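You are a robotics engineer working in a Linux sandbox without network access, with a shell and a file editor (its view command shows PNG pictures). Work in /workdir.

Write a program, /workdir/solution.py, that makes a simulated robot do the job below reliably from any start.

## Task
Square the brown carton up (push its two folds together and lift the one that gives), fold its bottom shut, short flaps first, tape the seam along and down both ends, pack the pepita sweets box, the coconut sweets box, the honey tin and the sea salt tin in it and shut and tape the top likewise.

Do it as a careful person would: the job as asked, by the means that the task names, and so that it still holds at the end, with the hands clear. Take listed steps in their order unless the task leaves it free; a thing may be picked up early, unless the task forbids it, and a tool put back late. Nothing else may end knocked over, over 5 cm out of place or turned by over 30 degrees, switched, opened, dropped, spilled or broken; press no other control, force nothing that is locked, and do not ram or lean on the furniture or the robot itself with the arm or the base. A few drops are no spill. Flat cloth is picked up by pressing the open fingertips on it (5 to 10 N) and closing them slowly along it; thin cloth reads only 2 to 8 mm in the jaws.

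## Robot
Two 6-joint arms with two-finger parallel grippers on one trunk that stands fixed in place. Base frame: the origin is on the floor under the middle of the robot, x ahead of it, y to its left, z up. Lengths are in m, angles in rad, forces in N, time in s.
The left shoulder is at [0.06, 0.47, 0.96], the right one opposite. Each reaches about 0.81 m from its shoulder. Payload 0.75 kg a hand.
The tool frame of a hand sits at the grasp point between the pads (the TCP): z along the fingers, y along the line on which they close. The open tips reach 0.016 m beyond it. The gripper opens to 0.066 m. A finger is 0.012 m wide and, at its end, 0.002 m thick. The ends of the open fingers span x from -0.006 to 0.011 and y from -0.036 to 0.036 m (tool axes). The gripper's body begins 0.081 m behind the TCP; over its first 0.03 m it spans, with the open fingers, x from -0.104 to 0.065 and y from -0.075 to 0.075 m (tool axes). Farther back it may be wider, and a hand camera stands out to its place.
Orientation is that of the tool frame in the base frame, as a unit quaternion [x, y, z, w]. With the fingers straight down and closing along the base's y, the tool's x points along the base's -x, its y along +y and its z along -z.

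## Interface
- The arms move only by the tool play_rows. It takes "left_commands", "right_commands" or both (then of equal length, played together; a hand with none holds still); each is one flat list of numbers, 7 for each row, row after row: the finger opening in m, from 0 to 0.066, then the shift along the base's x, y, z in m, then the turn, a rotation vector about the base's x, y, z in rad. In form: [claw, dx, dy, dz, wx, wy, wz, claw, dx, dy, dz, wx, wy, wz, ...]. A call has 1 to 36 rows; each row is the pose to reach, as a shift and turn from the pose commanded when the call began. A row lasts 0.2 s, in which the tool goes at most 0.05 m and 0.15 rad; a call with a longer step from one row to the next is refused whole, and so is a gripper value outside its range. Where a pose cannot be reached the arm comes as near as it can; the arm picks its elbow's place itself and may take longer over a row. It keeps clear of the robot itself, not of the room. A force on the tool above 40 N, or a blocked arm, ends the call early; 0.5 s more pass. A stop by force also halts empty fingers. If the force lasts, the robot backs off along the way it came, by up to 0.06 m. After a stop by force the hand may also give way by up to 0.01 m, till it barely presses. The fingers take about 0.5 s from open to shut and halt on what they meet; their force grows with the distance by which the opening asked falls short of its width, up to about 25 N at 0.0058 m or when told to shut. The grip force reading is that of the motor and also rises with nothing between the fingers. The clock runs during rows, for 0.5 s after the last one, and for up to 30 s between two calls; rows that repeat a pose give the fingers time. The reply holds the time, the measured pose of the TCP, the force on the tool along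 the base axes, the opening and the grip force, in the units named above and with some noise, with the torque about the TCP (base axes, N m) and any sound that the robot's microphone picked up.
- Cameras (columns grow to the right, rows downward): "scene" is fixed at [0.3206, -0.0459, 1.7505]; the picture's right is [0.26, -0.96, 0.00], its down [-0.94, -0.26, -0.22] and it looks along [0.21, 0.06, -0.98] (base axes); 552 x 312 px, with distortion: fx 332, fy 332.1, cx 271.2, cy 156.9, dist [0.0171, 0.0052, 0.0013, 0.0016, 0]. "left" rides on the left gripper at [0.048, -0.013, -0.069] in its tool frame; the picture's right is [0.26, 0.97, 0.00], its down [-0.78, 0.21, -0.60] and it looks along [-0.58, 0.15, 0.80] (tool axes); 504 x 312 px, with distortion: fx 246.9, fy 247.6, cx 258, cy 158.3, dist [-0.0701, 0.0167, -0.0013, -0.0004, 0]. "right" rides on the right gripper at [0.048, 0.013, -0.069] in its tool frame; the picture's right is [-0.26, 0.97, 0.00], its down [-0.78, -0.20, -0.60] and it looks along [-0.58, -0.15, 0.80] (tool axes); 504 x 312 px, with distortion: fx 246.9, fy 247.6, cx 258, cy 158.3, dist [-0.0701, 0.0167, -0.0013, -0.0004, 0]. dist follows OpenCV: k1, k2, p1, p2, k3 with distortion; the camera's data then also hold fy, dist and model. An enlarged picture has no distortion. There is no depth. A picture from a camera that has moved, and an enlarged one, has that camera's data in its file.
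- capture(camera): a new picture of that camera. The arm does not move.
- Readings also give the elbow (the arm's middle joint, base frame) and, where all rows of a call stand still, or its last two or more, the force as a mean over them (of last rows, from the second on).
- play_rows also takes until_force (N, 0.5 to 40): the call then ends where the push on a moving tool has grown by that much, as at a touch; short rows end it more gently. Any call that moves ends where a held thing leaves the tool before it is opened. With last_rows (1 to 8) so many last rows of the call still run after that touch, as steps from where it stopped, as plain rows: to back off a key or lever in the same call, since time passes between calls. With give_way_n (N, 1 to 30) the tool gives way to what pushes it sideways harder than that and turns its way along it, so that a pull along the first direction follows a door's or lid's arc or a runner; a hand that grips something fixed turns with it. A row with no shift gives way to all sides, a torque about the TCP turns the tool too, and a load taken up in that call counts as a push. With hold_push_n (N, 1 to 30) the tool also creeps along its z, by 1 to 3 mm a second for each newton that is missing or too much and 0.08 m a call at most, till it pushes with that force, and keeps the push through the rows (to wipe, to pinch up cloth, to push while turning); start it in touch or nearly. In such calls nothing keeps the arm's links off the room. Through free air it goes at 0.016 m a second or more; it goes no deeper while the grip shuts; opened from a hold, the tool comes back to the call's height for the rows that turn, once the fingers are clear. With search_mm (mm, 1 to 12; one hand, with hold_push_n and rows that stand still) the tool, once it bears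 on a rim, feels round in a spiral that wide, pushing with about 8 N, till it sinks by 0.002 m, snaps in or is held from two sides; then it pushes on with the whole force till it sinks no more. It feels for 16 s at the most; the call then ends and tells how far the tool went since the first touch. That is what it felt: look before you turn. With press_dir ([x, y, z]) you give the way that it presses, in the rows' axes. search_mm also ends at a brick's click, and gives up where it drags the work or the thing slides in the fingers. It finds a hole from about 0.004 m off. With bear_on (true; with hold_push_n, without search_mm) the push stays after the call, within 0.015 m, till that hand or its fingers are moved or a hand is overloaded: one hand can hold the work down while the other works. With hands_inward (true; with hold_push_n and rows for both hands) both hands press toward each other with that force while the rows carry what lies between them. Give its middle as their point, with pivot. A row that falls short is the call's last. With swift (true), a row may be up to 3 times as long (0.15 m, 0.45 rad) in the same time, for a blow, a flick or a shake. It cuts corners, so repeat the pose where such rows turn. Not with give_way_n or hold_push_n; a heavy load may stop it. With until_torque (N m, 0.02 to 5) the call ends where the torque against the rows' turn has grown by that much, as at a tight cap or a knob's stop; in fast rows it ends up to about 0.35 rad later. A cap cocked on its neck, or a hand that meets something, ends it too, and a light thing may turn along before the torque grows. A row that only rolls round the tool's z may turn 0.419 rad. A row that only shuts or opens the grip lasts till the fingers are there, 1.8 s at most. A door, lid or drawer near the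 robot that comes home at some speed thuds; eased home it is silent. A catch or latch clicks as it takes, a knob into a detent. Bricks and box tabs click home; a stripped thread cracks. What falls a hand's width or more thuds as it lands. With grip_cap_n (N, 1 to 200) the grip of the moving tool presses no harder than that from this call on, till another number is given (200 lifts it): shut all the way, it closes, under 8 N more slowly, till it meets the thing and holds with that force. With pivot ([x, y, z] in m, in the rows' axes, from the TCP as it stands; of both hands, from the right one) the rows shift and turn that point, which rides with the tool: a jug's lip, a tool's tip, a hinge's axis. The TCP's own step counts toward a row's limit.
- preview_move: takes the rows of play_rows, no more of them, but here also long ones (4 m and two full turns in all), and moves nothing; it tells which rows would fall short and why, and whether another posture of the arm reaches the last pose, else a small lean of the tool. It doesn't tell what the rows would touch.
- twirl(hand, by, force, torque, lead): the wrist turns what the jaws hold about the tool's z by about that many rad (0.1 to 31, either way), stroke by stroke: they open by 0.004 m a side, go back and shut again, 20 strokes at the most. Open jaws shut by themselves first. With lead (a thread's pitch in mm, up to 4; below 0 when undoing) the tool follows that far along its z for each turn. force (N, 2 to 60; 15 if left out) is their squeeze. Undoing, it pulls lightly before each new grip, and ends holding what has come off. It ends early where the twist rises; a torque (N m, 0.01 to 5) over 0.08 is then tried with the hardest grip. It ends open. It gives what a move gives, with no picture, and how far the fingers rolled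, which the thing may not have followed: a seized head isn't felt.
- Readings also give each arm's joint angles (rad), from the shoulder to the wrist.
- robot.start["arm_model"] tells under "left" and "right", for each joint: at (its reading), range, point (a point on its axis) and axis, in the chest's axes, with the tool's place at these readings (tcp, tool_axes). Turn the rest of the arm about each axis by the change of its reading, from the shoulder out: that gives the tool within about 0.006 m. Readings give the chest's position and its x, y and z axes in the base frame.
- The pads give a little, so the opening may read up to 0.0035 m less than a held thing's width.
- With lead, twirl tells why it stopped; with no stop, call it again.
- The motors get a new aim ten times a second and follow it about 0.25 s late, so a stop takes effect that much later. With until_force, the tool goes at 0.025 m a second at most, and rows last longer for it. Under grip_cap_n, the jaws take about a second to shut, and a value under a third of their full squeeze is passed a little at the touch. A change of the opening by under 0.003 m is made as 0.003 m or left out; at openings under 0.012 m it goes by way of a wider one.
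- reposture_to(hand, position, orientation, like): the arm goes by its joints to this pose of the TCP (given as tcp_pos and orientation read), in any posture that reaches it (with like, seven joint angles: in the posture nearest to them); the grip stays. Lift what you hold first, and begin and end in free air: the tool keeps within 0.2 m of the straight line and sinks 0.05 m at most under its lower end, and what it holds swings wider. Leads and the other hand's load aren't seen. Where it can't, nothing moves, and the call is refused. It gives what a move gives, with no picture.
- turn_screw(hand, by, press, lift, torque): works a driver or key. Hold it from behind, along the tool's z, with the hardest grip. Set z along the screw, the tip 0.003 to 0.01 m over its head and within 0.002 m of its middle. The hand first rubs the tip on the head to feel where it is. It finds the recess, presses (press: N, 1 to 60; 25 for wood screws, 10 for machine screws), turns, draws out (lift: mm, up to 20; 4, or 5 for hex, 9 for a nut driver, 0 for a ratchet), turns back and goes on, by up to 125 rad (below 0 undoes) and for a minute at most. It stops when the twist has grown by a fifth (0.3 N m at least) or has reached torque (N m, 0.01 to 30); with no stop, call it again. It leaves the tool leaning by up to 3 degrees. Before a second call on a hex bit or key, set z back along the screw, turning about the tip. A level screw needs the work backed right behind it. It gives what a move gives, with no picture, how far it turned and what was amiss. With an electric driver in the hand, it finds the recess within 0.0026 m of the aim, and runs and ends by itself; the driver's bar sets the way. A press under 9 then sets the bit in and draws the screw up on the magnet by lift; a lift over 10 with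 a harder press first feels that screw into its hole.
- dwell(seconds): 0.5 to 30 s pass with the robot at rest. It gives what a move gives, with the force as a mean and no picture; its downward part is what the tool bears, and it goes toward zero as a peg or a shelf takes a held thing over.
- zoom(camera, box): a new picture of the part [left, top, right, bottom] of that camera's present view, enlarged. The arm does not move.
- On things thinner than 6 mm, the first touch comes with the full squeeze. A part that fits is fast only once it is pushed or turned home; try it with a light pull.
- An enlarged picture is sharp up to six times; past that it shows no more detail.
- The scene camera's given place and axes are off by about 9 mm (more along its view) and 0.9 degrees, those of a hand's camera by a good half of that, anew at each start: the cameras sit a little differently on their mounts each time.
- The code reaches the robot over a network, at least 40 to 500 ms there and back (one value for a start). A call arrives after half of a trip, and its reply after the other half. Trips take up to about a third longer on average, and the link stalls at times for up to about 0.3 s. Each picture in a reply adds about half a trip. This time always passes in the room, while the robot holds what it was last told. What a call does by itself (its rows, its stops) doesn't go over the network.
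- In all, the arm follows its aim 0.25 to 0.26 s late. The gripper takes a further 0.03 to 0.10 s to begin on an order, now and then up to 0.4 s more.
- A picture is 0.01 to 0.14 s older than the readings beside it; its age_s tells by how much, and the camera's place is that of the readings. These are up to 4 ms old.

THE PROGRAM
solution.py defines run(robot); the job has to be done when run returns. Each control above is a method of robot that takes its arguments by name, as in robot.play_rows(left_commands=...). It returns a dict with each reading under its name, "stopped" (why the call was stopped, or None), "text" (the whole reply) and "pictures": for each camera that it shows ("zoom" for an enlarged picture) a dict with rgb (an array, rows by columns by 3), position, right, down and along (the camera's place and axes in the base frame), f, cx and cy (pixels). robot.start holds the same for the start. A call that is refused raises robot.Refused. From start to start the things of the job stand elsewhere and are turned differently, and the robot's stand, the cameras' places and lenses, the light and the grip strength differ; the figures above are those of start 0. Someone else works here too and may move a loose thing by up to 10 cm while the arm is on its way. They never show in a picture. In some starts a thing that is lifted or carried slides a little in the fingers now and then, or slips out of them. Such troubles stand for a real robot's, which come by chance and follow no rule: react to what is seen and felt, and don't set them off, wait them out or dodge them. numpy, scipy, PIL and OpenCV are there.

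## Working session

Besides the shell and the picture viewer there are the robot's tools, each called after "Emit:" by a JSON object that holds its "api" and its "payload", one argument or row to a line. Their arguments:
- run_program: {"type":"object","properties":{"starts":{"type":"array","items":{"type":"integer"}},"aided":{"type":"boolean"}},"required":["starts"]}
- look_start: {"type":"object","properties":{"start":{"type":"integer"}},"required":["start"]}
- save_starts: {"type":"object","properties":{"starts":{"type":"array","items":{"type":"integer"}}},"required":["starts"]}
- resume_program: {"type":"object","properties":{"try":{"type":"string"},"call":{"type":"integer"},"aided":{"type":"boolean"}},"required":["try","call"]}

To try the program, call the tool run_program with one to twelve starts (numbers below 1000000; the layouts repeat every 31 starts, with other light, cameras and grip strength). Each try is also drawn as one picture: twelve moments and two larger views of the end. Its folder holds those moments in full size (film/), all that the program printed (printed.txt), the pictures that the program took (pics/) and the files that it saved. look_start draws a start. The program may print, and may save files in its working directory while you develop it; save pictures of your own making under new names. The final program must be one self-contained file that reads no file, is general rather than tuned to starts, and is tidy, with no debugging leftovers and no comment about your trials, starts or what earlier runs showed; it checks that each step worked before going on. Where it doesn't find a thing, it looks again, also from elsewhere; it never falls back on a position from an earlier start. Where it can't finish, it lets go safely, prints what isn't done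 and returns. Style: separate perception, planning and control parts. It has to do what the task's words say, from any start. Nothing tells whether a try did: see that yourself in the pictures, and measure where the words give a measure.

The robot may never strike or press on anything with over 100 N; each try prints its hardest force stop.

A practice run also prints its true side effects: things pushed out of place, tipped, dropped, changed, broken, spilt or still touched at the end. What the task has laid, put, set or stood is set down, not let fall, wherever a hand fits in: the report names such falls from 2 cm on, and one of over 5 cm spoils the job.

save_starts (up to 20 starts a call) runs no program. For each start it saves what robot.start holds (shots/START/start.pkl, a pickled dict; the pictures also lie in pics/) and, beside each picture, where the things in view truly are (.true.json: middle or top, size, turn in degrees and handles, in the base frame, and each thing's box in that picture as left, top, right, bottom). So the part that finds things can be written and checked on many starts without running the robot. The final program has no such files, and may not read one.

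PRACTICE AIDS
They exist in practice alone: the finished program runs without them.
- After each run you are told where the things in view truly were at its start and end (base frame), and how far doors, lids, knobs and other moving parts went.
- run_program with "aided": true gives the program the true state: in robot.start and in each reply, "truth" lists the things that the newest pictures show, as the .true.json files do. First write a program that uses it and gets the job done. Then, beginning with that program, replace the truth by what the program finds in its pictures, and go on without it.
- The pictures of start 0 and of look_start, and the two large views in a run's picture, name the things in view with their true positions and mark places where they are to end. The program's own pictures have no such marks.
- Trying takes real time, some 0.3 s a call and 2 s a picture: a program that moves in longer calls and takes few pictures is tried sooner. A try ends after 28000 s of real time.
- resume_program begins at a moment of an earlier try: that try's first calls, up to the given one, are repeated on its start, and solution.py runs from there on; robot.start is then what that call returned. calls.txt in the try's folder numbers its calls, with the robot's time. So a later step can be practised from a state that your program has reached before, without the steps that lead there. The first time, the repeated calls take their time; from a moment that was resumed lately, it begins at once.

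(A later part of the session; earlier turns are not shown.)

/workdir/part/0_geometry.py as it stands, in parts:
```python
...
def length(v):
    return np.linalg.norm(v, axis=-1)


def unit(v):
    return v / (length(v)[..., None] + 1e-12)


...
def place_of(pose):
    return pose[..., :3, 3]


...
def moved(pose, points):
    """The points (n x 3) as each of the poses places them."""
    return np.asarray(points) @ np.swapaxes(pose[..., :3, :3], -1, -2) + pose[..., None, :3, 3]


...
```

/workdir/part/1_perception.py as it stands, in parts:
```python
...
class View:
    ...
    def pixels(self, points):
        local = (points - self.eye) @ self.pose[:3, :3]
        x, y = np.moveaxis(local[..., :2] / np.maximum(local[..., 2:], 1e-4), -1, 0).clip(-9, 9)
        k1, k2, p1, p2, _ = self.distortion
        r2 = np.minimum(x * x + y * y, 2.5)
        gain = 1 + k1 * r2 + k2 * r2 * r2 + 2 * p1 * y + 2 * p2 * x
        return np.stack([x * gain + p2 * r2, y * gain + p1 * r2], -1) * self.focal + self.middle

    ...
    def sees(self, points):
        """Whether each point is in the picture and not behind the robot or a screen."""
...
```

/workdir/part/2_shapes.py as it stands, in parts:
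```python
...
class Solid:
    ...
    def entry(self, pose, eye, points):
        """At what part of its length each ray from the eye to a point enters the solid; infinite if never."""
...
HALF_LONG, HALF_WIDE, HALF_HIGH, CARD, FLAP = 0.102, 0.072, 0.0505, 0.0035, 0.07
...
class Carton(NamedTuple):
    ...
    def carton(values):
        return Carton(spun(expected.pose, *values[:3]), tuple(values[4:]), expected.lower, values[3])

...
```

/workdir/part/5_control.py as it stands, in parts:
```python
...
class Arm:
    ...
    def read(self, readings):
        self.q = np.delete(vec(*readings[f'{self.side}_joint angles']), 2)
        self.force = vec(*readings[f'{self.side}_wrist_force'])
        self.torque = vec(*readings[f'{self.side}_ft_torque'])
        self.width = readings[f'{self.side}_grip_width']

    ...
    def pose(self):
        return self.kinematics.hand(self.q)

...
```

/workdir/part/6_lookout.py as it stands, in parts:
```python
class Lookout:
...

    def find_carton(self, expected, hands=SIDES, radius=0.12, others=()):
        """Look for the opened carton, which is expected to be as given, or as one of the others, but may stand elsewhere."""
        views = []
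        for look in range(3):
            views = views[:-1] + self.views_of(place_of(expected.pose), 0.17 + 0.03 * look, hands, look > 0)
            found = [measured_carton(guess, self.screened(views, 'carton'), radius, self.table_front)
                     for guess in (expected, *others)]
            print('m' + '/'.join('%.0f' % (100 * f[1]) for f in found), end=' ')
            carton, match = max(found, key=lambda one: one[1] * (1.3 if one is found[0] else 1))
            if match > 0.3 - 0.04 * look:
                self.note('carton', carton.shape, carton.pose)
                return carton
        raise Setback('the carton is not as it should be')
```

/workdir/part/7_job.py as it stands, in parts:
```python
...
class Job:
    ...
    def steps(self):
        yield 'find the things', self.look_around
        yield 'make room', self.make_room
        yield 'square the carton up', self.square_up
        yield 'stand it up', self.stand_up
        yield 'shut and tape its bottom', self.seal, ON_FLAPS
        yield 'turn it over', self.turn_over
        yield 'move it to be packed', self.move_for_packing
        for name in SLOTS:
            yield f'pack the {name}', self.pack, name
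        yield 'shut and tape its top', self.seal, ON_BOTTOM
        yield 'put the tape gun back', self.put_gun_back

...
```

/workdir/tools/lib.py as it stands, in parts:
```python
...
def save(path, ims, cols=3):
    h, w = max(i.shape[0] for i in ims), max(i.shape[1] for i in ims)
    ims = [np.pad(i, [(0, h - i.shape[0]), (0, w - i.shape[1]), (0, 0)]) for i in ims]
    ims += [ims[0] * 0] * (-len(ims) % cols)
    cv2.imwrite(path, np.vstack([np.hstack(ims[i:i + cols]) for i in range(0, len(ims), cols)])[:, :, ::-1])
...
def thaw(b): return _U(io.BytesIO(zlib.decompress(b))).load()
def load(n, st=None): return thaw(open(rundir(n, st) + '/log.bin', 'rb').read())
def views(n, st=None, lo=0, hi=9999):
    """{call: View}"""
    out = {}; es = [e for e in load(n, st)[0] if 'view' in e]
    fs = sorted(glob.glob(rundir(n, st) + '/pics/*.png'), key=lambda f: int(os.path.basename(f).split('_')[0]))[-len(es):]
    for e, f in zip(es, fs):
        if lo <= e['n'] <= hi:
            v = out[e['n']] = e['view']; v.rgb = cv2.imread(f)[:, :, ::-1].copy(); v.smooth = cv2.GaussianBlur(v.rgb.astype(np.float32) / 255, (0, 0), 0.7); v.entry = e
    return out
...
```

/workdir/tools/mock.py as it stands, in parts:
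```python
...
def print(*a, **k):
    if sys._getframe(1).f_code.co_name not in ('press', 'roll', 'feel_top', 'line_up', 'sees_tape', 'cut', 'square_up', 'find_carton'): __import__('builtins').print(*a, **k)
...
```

```bash
cd /workdir; python3 tools/guntrace.py 82/8 316 345 | cut -c1-100; python3 tools/guntrace.py 82/8 360 398 | cut -c1-100
```

```text
316 fly roller [62 -5 35] pitch 72 sw 3 tl -1 cart [0 0 0] 90 f[2 1 -5] FB87
317 fly roller [128 -1 36] pitch 56 sw 3 tl -0 cart [0 0 0] 90 f[-2 -2 -5] FB87
318 fly roller [131 -3 -15] pitch 68 sw 3 tl -1 cart [0 0 0] 90 f[-3 -1 -3] FB87
319 fly roller [126 0 -50] pitch 80 sw 4 tl -1 cart [0 0 0] 90 f[-3 -1 -4] FB87
320 fly roller [123 -2 -54] pitch 80 sw 3 tl -1 cart [0 0 0] 90 f[4 2 -5] FB87
322 fly roller [121 1 -53] pitch 80 sw 3 tl -0 cart [0 0 0] 90 f[4 2 -5] FB87
323 press roller [113 5 -50] pitch 79 sw 4 tl 1 cart [0 1 0] 90 f[6 1 -5] FB87
324 press roller [112 -1 -51] pitch 79 sw 3 tl 2 cart [0 1 0] 90 f[7 2 -5] FB87
325 press roller [113 1 -51] pitch 80 sw 4 tl 5 cart [0 1 0] 90 f[5 1 -6] FB87
326 press roller [113 1 -51] pitch 80 sw 5 tl 9 cart [0 1 0] 90 f[4 -1 -5] FB87
327 press roller [113 2 -52] pitch 80 sw 4 tl 12 cart [0 1 0] 90 f[4 -1 -3] FB87
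328 press roller [112 4 -51] pitch 80 sw 5 tl 14 cart [0 1 0] 90 f[3 -1 -3] FB87
329 press roller [112 4 -42] pitch 76 sw 5 tl 14 cart [0 1 0] 90 f[7 1 -4] FB87
330 press roller [113 2 -41] pitch 76 sw 4 tl 14 cart [0 1 0] 90 f[6 -1 -6] FB87 rip
331 press roller [113 2 -41] pitch 76 sw 5 tl 15 cart [0 1 0] 90 f[7 0 -6] FB87
332 press roller [113 2 -40] pitch 76 sw 5 tl 15 cart [0 1 0] 90 f[5 -1 -6] FB87
333 press roller [112 5 -39] pitch 76 sw 5 tl 15 cart [0 1 0] 90 f[3 -1 -5] FB87
334 press roller [112 3 -38] pitch 76 sw 5 tl 15 cart [0 1 0] 90 f[3 -1 -5] FB87
335 press roller [113 6 -21] pitch 68 sw 6 tl 15 cart [-1 2 0] 90 f[8 0 -5] FB87 rip
336 press roller [113 6 -21] pitch 68 sw 6 tl 15 cart [-1 2 0] 90 f[7 1 -5] FB87
337 press roller [113 4 -21] pitch 68 sw 5 tl 15 cart [-1 2 0] 90 f[6 0 -5] FB87
338 press roller [114 5 -20] pitch 67 sw 5 tl 15 cart [-1 2 0] 90 f[6 0 -5] FB87
339 press roller [114 5 -19] pitch 67 sw 5 tl 15 cart [-1 2 0] 90 f[4 -1 -6] FB87
340 press roller [114 8 -19] pitch 67 sw 6 tl 15 cart [-1 2 0] 90 f[5 0 -6] FB87
341 fly roller [125 -1 -19] pitch 66 sw 5 tl -1 cart [-1 2 0] 90 f[-3 -1 -4] FB87
342 fly roller [124 2 23] pitch 50 sw 4 tl -1 cart [-1 2 0] 90 f[3 2 -5] FB87 snap
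343 fly roller [83 3 27] pitch 44 sw 5 tl -1 cart [-1 2 0] 90 f[2 1 -5] FB87
344 fly roller [83 -1 24] pitch 44 sw 5 tl -1 cart [-1 2 0] 90 f[0 1 -3] FB87
360 press roller [-10 -7 13] pitch 40 sw 3 tl 6 cart [0 0 0] 90 f[2 1 2] rip
361 press roller [-44 -8 13] pitch 41 sw 2 tl 6 cart [0 0 0] 90 f[1 0 0] rip
362 press roller [-43 -9 14] pitch 40 sw 2 tl 7 cart [0 0 0] 90 f[1 1 2]
363 press roller [-73 -9 14] pitch 40 sw 2 tl 7 cart [0 0 0] 90 f[1 2 1] rip
364 press roller [-76 -7 13] pitch 40 sw 3 tl 7 cart [0 0 0] 90 f[2 0 2]
365 fly roller [-88 -8 13] pitch 42 sw 1 tl -1 cart [0 0 0] 90 f[0 0 -4]
366 fly roller [-123 -9 10] pitch 36 sw 1 tl -1 cart [0 0 0] 90 f[1 3 -6]
367 fly roller [-123 -8 -12] pitch 34 sw 1 tl -1 cart [0 0 0] 90 f[0 1 -3]
368 fly roller [-120 -8 -13] pitch 34 sw 1 tl -1 cart [0 0 0] 90 f[-2 -1 -4]
370 fly roller [-119 -1 -13] pitch 34 sw 1 tl -1 cart [0 0 0] 90 f[0 -1 -3]
371 press roller [-119 6 -27] pitch 41 sw 3 tl -7 cart [0 0 0] 90 f[-3 -2 -3]
372 press roller [-120 6 -22] pitch 40 sw 3 tl -8 cart [0 0 0] 90 f[-2 1 -5]
373 press roller [-119 8 -22] pitch 40 sw 4 tl -10 cart [0 0 0] 90 f[-3 0 -7]
374 press roller [-119 10 -21] pitch 40 sw 4 tl -13 cart [0 0 0] 90 f[-2 0 -6]
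375 press roller [-119 15 -20] pitch 40 sw 5 tl -13 cart [0 0 0] 90 f[-4 -2 -3]
376 press roller [-119 14 -22] pitch 40 sw 5 tl -15 cart [0 0 0] 90 f[-3 2 -3]
377 press roller [-120 13 -51] pitch 40 sw 5 tl -15 cart [0 0 0] 90 f[-3 0 -2]
378 press roller [-120 14 -53] pitch 40 sw 6 tl -16 cart [0 0 0] 90 f[-3 1 -4]
379 fly roller [-160 17 -72] pitch 48 sw 5 tl -15 cart [0 0 0] 90 f[1 2 -6] snap
380 fly roller [-163 15 -45] pitch 49 sw 6 tl -15 cart [0 0 0] 90 f[-1 1 -6]
382 fly roller [-142 4 -28] pitch 43 sw 6 tl -15 cart [0 0 0] 90 f[1 1 -4]
384 fly roller [-154 2 -41] pitch 48 sw 5 tl -15 cart [0 0 0] 90 f[1 0 -4]
386 fly roller [-154 1 -39] pitch 47 sw 5 tl -15 cart [0 0 0] 90 f[-1 1 -6]
387 press roller [-127 -4 -37] pitch 46 sw 5 tl -16 cart [0 0 0] 90 f[-1 -2 -3]
388 press roller [-122 2 -20] pitch 43 sw 6 tl -16 cart [0 0 0] 90 f[0 0 -6]
389 press roller [-120 4 -15] pitch 40 sw 5 tl -15 cart [0 0 0] 90 f[-4 -1 -3]
390 press roller [-119 4 -45] pitch 40 sw 5 tl -15 cart [0 0 0] 90 f[-4 1 -3] rip
391 press roller [-119 5 -47] pitch 40 sw 6 tl -15 cart [0 0 0] 90 f[-5 0 -3]
392 press roller [-119 2 -50] pitch 40 sw 6 tl -17 cart [0 0 0] 90 f[-4 1 -1] rip
393 press roller [-120 4 -63] pitch 41 sw 6 tl -17 cart [0 0 0] 90 f[-4 1 -3]
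394 press roller [-120 2 -67] pitch 42 sw 6 tl -18 cart [0 0 0] 90 f[-4 1 -2]
395 press roller [-126 6 -58] pitch 55 sw 6 tl -17 cart [0 0 0] 90 f[-4 0 -3] snap
396 press roller [-124 9 -57] pitch 54 sw 6 tl -18 cart [0 0 0] 90 f[-7 2 2]
397 press roller [-124 10 -60] pitch 52 sw 6 tl -18 cart [3 -1 0] 90 f[-7 0 1]
398 press roller [-121 10 -61] pitch 49 sw 6 tl -18 cart [13 -3 0] 90 f[-6 1 0]
```

```bash
cd /workdir; cat > /tmp/a.py <<'E'
exec(open('/workdir/tools/lib.py').read())
for d in sorted(glob.glob('/workdir/runs/0[78]*/log.bin'))[-10:]:
    log,marks=thaw(open(d,'rb').read()); out=[]
    for e in log:
        h=str(e.get('heard',''))
        if 'snap' in h and 'lay_tape' in e['where']:
            w=[x for x in e['where'].split('>')]; i=[k for k,x in enumerate(w) if x.startswith('lay_tape')][0]
            out.append('%d:%s/%s'%(e['n'],w[i][-2:],'.'.join(x[:4] for x in w[i+1:-1])))
    print(d[14:25],*out)
V=views(82,8,405,422); print(list(V))
j=thaw(load(82,8)[1][422])[0]
ims=[]
for v in V.values():
    c=v.pixels(moved(j.carton.pose,[(0,0,.03)]))[0]; r=v.focal[0]*.16/length(place_of(j.carton.pose)-v.eye)
    M=np.float32([[250/r,0,250-c[0]*250/r],[0,250/r,250-c[1]*250/r]]); ims.append(cv2.warpAffine(v.rgb,M,(500,500),flags=cv2.INTER_CUBIC))
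save('/tmp/v.png',ims[-3:],3)
E
python3 /tmp/a.py
```

```text
079_start1/
079_start14 395:10/cut.pres 899:02/roll.pres 900:02/roll.pres 903:02/roll.pres 908:03/line.fly 942:10/cut.pres 943:10/cut.pres
079_start18 362:10/cut.pres 820:02/roll.pres 821:02/roll.pres 827:03/line.fly 858:10/cut.pres 860:10/cut.pres
079_start9/ 525:10/cut.pres 1026:02/roll.pres 1075:10/cut.pres 1076:10/cut.pres
080_start1/
081_start1/ 451:58/cut.pres
082_start10 380:58/cut.pres
082_start4/ 381:58/cut.pres 889:50/roll.pres 929:58/cut.pres 930:58/cut.pres
082_start6/ 361:58/cut.pres 899:58/cut.pres
082_start8/ 342:51/line.fly 379:57/roll.line.fly 395:58/cut.pres 901:50/roll.pres 914:51/line.fly 951:58/cut.pres 952:58/cut.pres
[411, 414, 415, 418, 421, 422]
```

View /tmp/v.png

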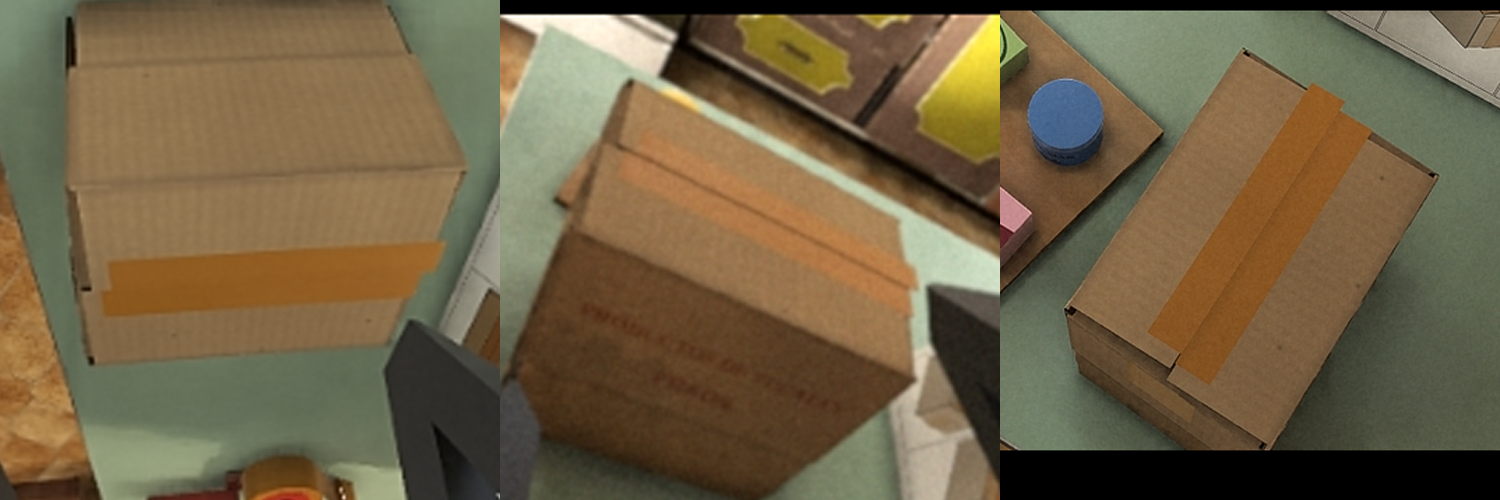

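```bash
cd /workdir; cat tools/unroll.py; cat tools/gunsum.py | head -30
```

```text
exec(open('/workdir/tools/lib.py').read())
def unrolled(v,pose,k=2):
    s,y=np.meshgrid(np.arange(-210*k,210*k)/k/1e3,np.arange(50*k,-50*k,-1)/k/1e3); over=np.maximum(abs(s)-.104,0)
    P=moved(pose,np.stack([s.clip(-.104,.104),y,HALF_HIGH+.002-over],-1).reshape(-1,3)); px=v.pixels(P).reshape(*s.shape,2).astype(np.float32)
    im=cv2.remap(v.rgb,px[...,0],px[...,1],cv2.INTER_LINEAR)
    for d in (0,25,50,75,100):
        for g in (-1,1): im[:12,(210+g*(104+d))*k]=255
    return im
#!/usr/bin/env python3
import subprocess,sys,re
for r in sys.argv[1:]:
    out=subprocess.run(['python3','/workdir/tools/guntrace.py',r,'200','2000'],capture_output=True,text=True).stdout
    print('==',r); prev=None; seg=[]
    def flush():
        if not seg: return
        k=seg[0][1]
        if k=='press': print('P%d:y%d..%d,sw%d>%d,%s'%(seg[0][0],min(s[3] for s in seg),max(s[3] for s in seg),seg[0][5],seg[-1][5],''.join(s[6] for s in seg)),end=' ')
        elif k=='bear_gun': print('B'+'/'.join(str(s[5]) for s in seg),end=' ')
        elif k=='grasp': print('\n ',end='')
    for l in out.splitlines():
        m=re.match(r'(\d+) (\S*) ?roller \[(-?\d+) (-?\d+) (-?\d+)\] pitch \S+ sw (\S+)',l)
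        if not m: continue
        e=(int(m[1]),m[2],int(m[3]),int(m[4]),int(m[5]),int(m[6]),'r'*('rip' in l)+'S'*('snap' in l))
        if seg and e[1]!=seg[0][1]: flush(); seg=[]
        seg.append(e)
    flush(); print()
```

```bash
cd /workdir; cat > tools/tapes.py <<'E'
#!/usr/bin/env python3
"""tapes RUN/START...: unrolled seam after each taping (near wall left, far wall right) -> /tmp/v.png"""
exec(open('/workdir/tools/lib.py').read())
def strip(vs, pose, sh, k=2):
    s,y=np.meshgrid(np.arange(-205*k,205*k)/k/1e3,np.arange(36*k,-36*k,-1)/k/1e3); over=np.maximum(abs(s)-.103,0)
    P=moved(pose@sh,np.stack([s.clip(-.103,.103),y,HALF_HIGH+.002-over],-1).reshape(-1,3)); out=np.zeros(s.shape+(3,),np.uint8)
    for part,n in ((s<-.103,-X),(abs(s)<=.103,Z),(s>.103,X)):
        Q=P[part.ravel()][::97]
        def q(v): v.screens=[]; return v.sees(Q).mean()**3*(unit(v.eye-Q.mean(0))@pose[:3,:3]@n)*v.focal[0]/length(v.eye-Q.mean(0))
        v=max(vs,key=q)
        if q(v)>60:
            px=v.pixels(P).reshape(*s.shape,2).astype(np.float32); im=cv2.remap(v.rgb,px[...,0],px[...,1],cv2.INTER_LINEAR)[part].astype(float)
            out[part]=np.clip(im*(np.array([160,125,90])/np.median(im,0)),0,255)
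    for d in (0,20,40,60,80):
        for g in (-1,1): out[:10,(205+g*(103+d))*k]=255
    return out
ims=[]
for a in sys.argv[1:]:
    r,st=map(int,a.split('/')); log,marks=load(r,st); V=views(r,st)
    tags={e['n']:e['tags'] for e in log if 'tags' in e}
    for n,t in tags.items():
        if not any('tape its' in x or x in('sealed','turn it over') for x in t): continue
        c=thaw(marks[n])[0].carton
        vs=[v for m,v in V.items() if n-26<m<n+6 and ('sees_tape' in v.entry['where'] or 'find_carton' in v.entry['where']) and (m<=n and ('turn_over' in v.entry['where'])==('turn it over' in t))]
        if not vs: continue
        im=strip(vs,c.pose,c.shear); cv2.putText(im,a+' '+t[0][-6:],(640,60),0,.6,(255,255,255),1); ims.append(im)
save('/tmp/v.png',ims,2)
E
python3 tools/tapes.py 82/4 82/6 82/8 82/10 81/1
```

```text
(no output)
```

View /tmp/v.png

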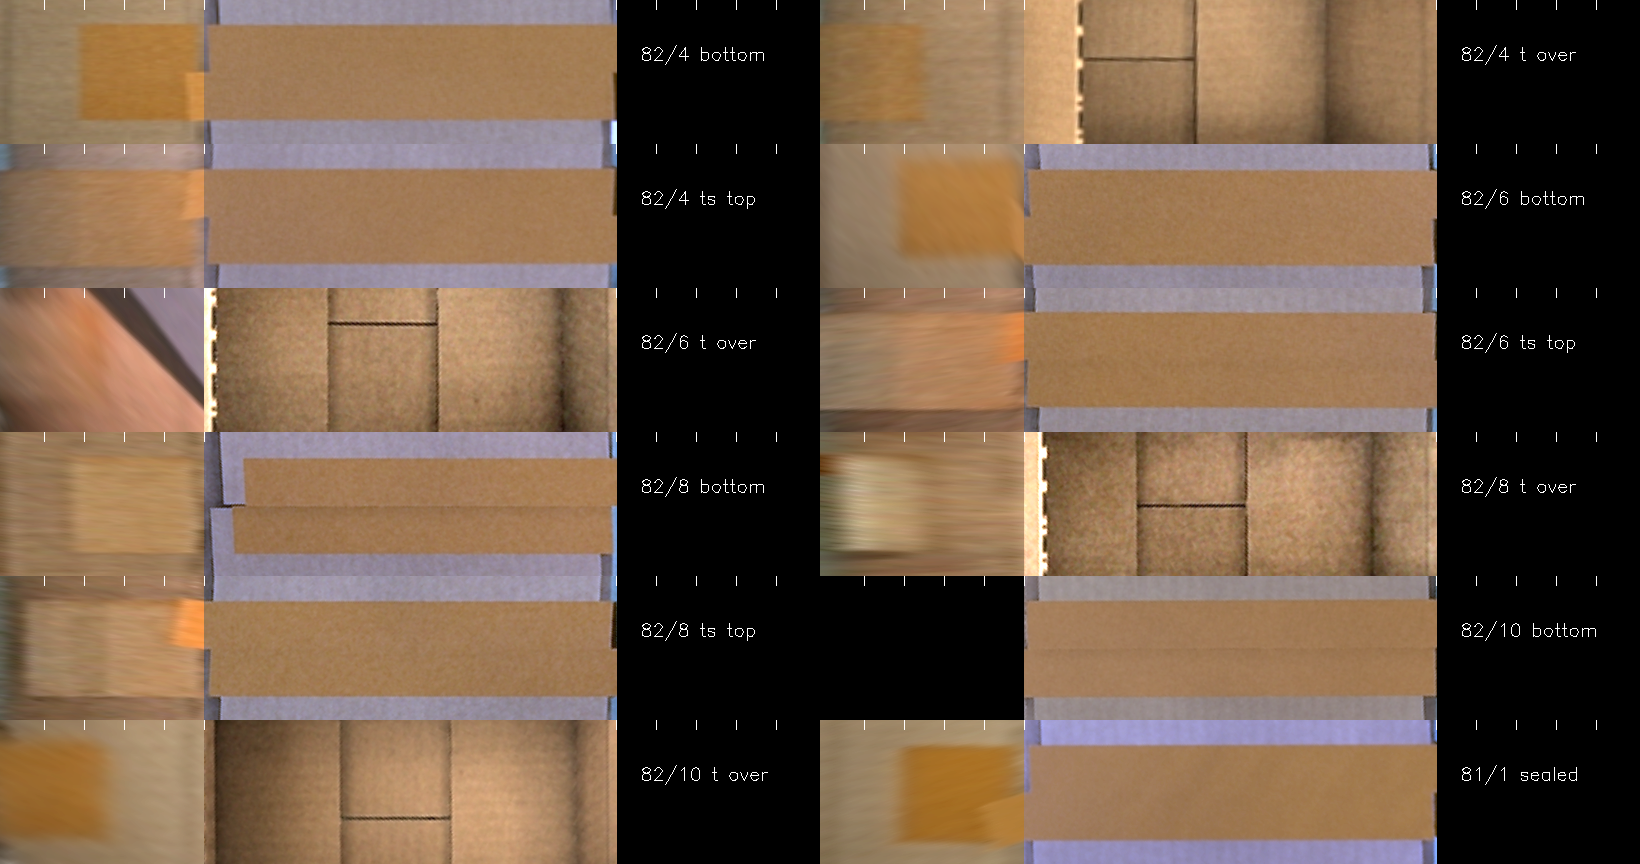

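```bash
cd /workdir && ls && wc -l part/*.py && cat tools/mk && cat tools/dryall
```

```text
__pycache__
backup
exp
part
pics
runs
shots
solution.py
src
start0
tools
   193 part/0_geometry.py
   223 part/1_perception.py
   356 part/2_shapes.py
   168 part/3_planning.py
   312 part/4_strokes.py
   216 part/4z_plans.py
   284 part/5_control.py
   179 part/6_lookout.py
   478 part/7_job.py
  2409 total
#!/usr/bin/env python3
"""mk final | mk [exp.py] [run[/start]:call]  -> solution.py"""
import sys, base64, py_compile
exec(open('/workdir/tools/lib.py').read()); os.chdir('/workdir')
src = ''.join(open(f).read() for f in sorted(glob.glob('part/*.py')))
if 'final' not in sys.argv:
    res = []
    for a in sys.argv[1:]:
        if ':' in a:
            r, n = a.split(':'); r = tuple(map(int, r.split('/')))
            log, marks = load(*r); res.append((int(n), base64.b64encode(marks[max(m for m in marks if m <= int(n))]), max(e.get('t', 0) for e in log if e['n'] <= int(n))))
    src += 'RESUME = %r\nJOB_LINE, DEV_LINE = %d, %d\n' % (res, src[:src.index('class Job')].count('\n'), src.count('\n'))
    src += ''.join(open(f).read() for f in ['tools/dev.py'] + [a for a in sys.argv[1:] if a.endswith('.py')])
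open('solution.py', 'w').write(src); py_compile.compile('solution.py', doraise=True)
#!/bin/bash
cd /workdir; tools/mk; (tools/dry 0 1 2 3 4 5 6 7 8 9 > /tmp/d1 2>&1 &  tools/dry 10 11 12 13 14 15 16 17 18 19 > /tmp/d2 2>&1; wait); cat /tmp/d1 /tmp/d2 | grep -v '^$' | grep -E '^--|Error' | sed 's/The carton is packed and taped shut./ OK/' | cut -c1-170
```

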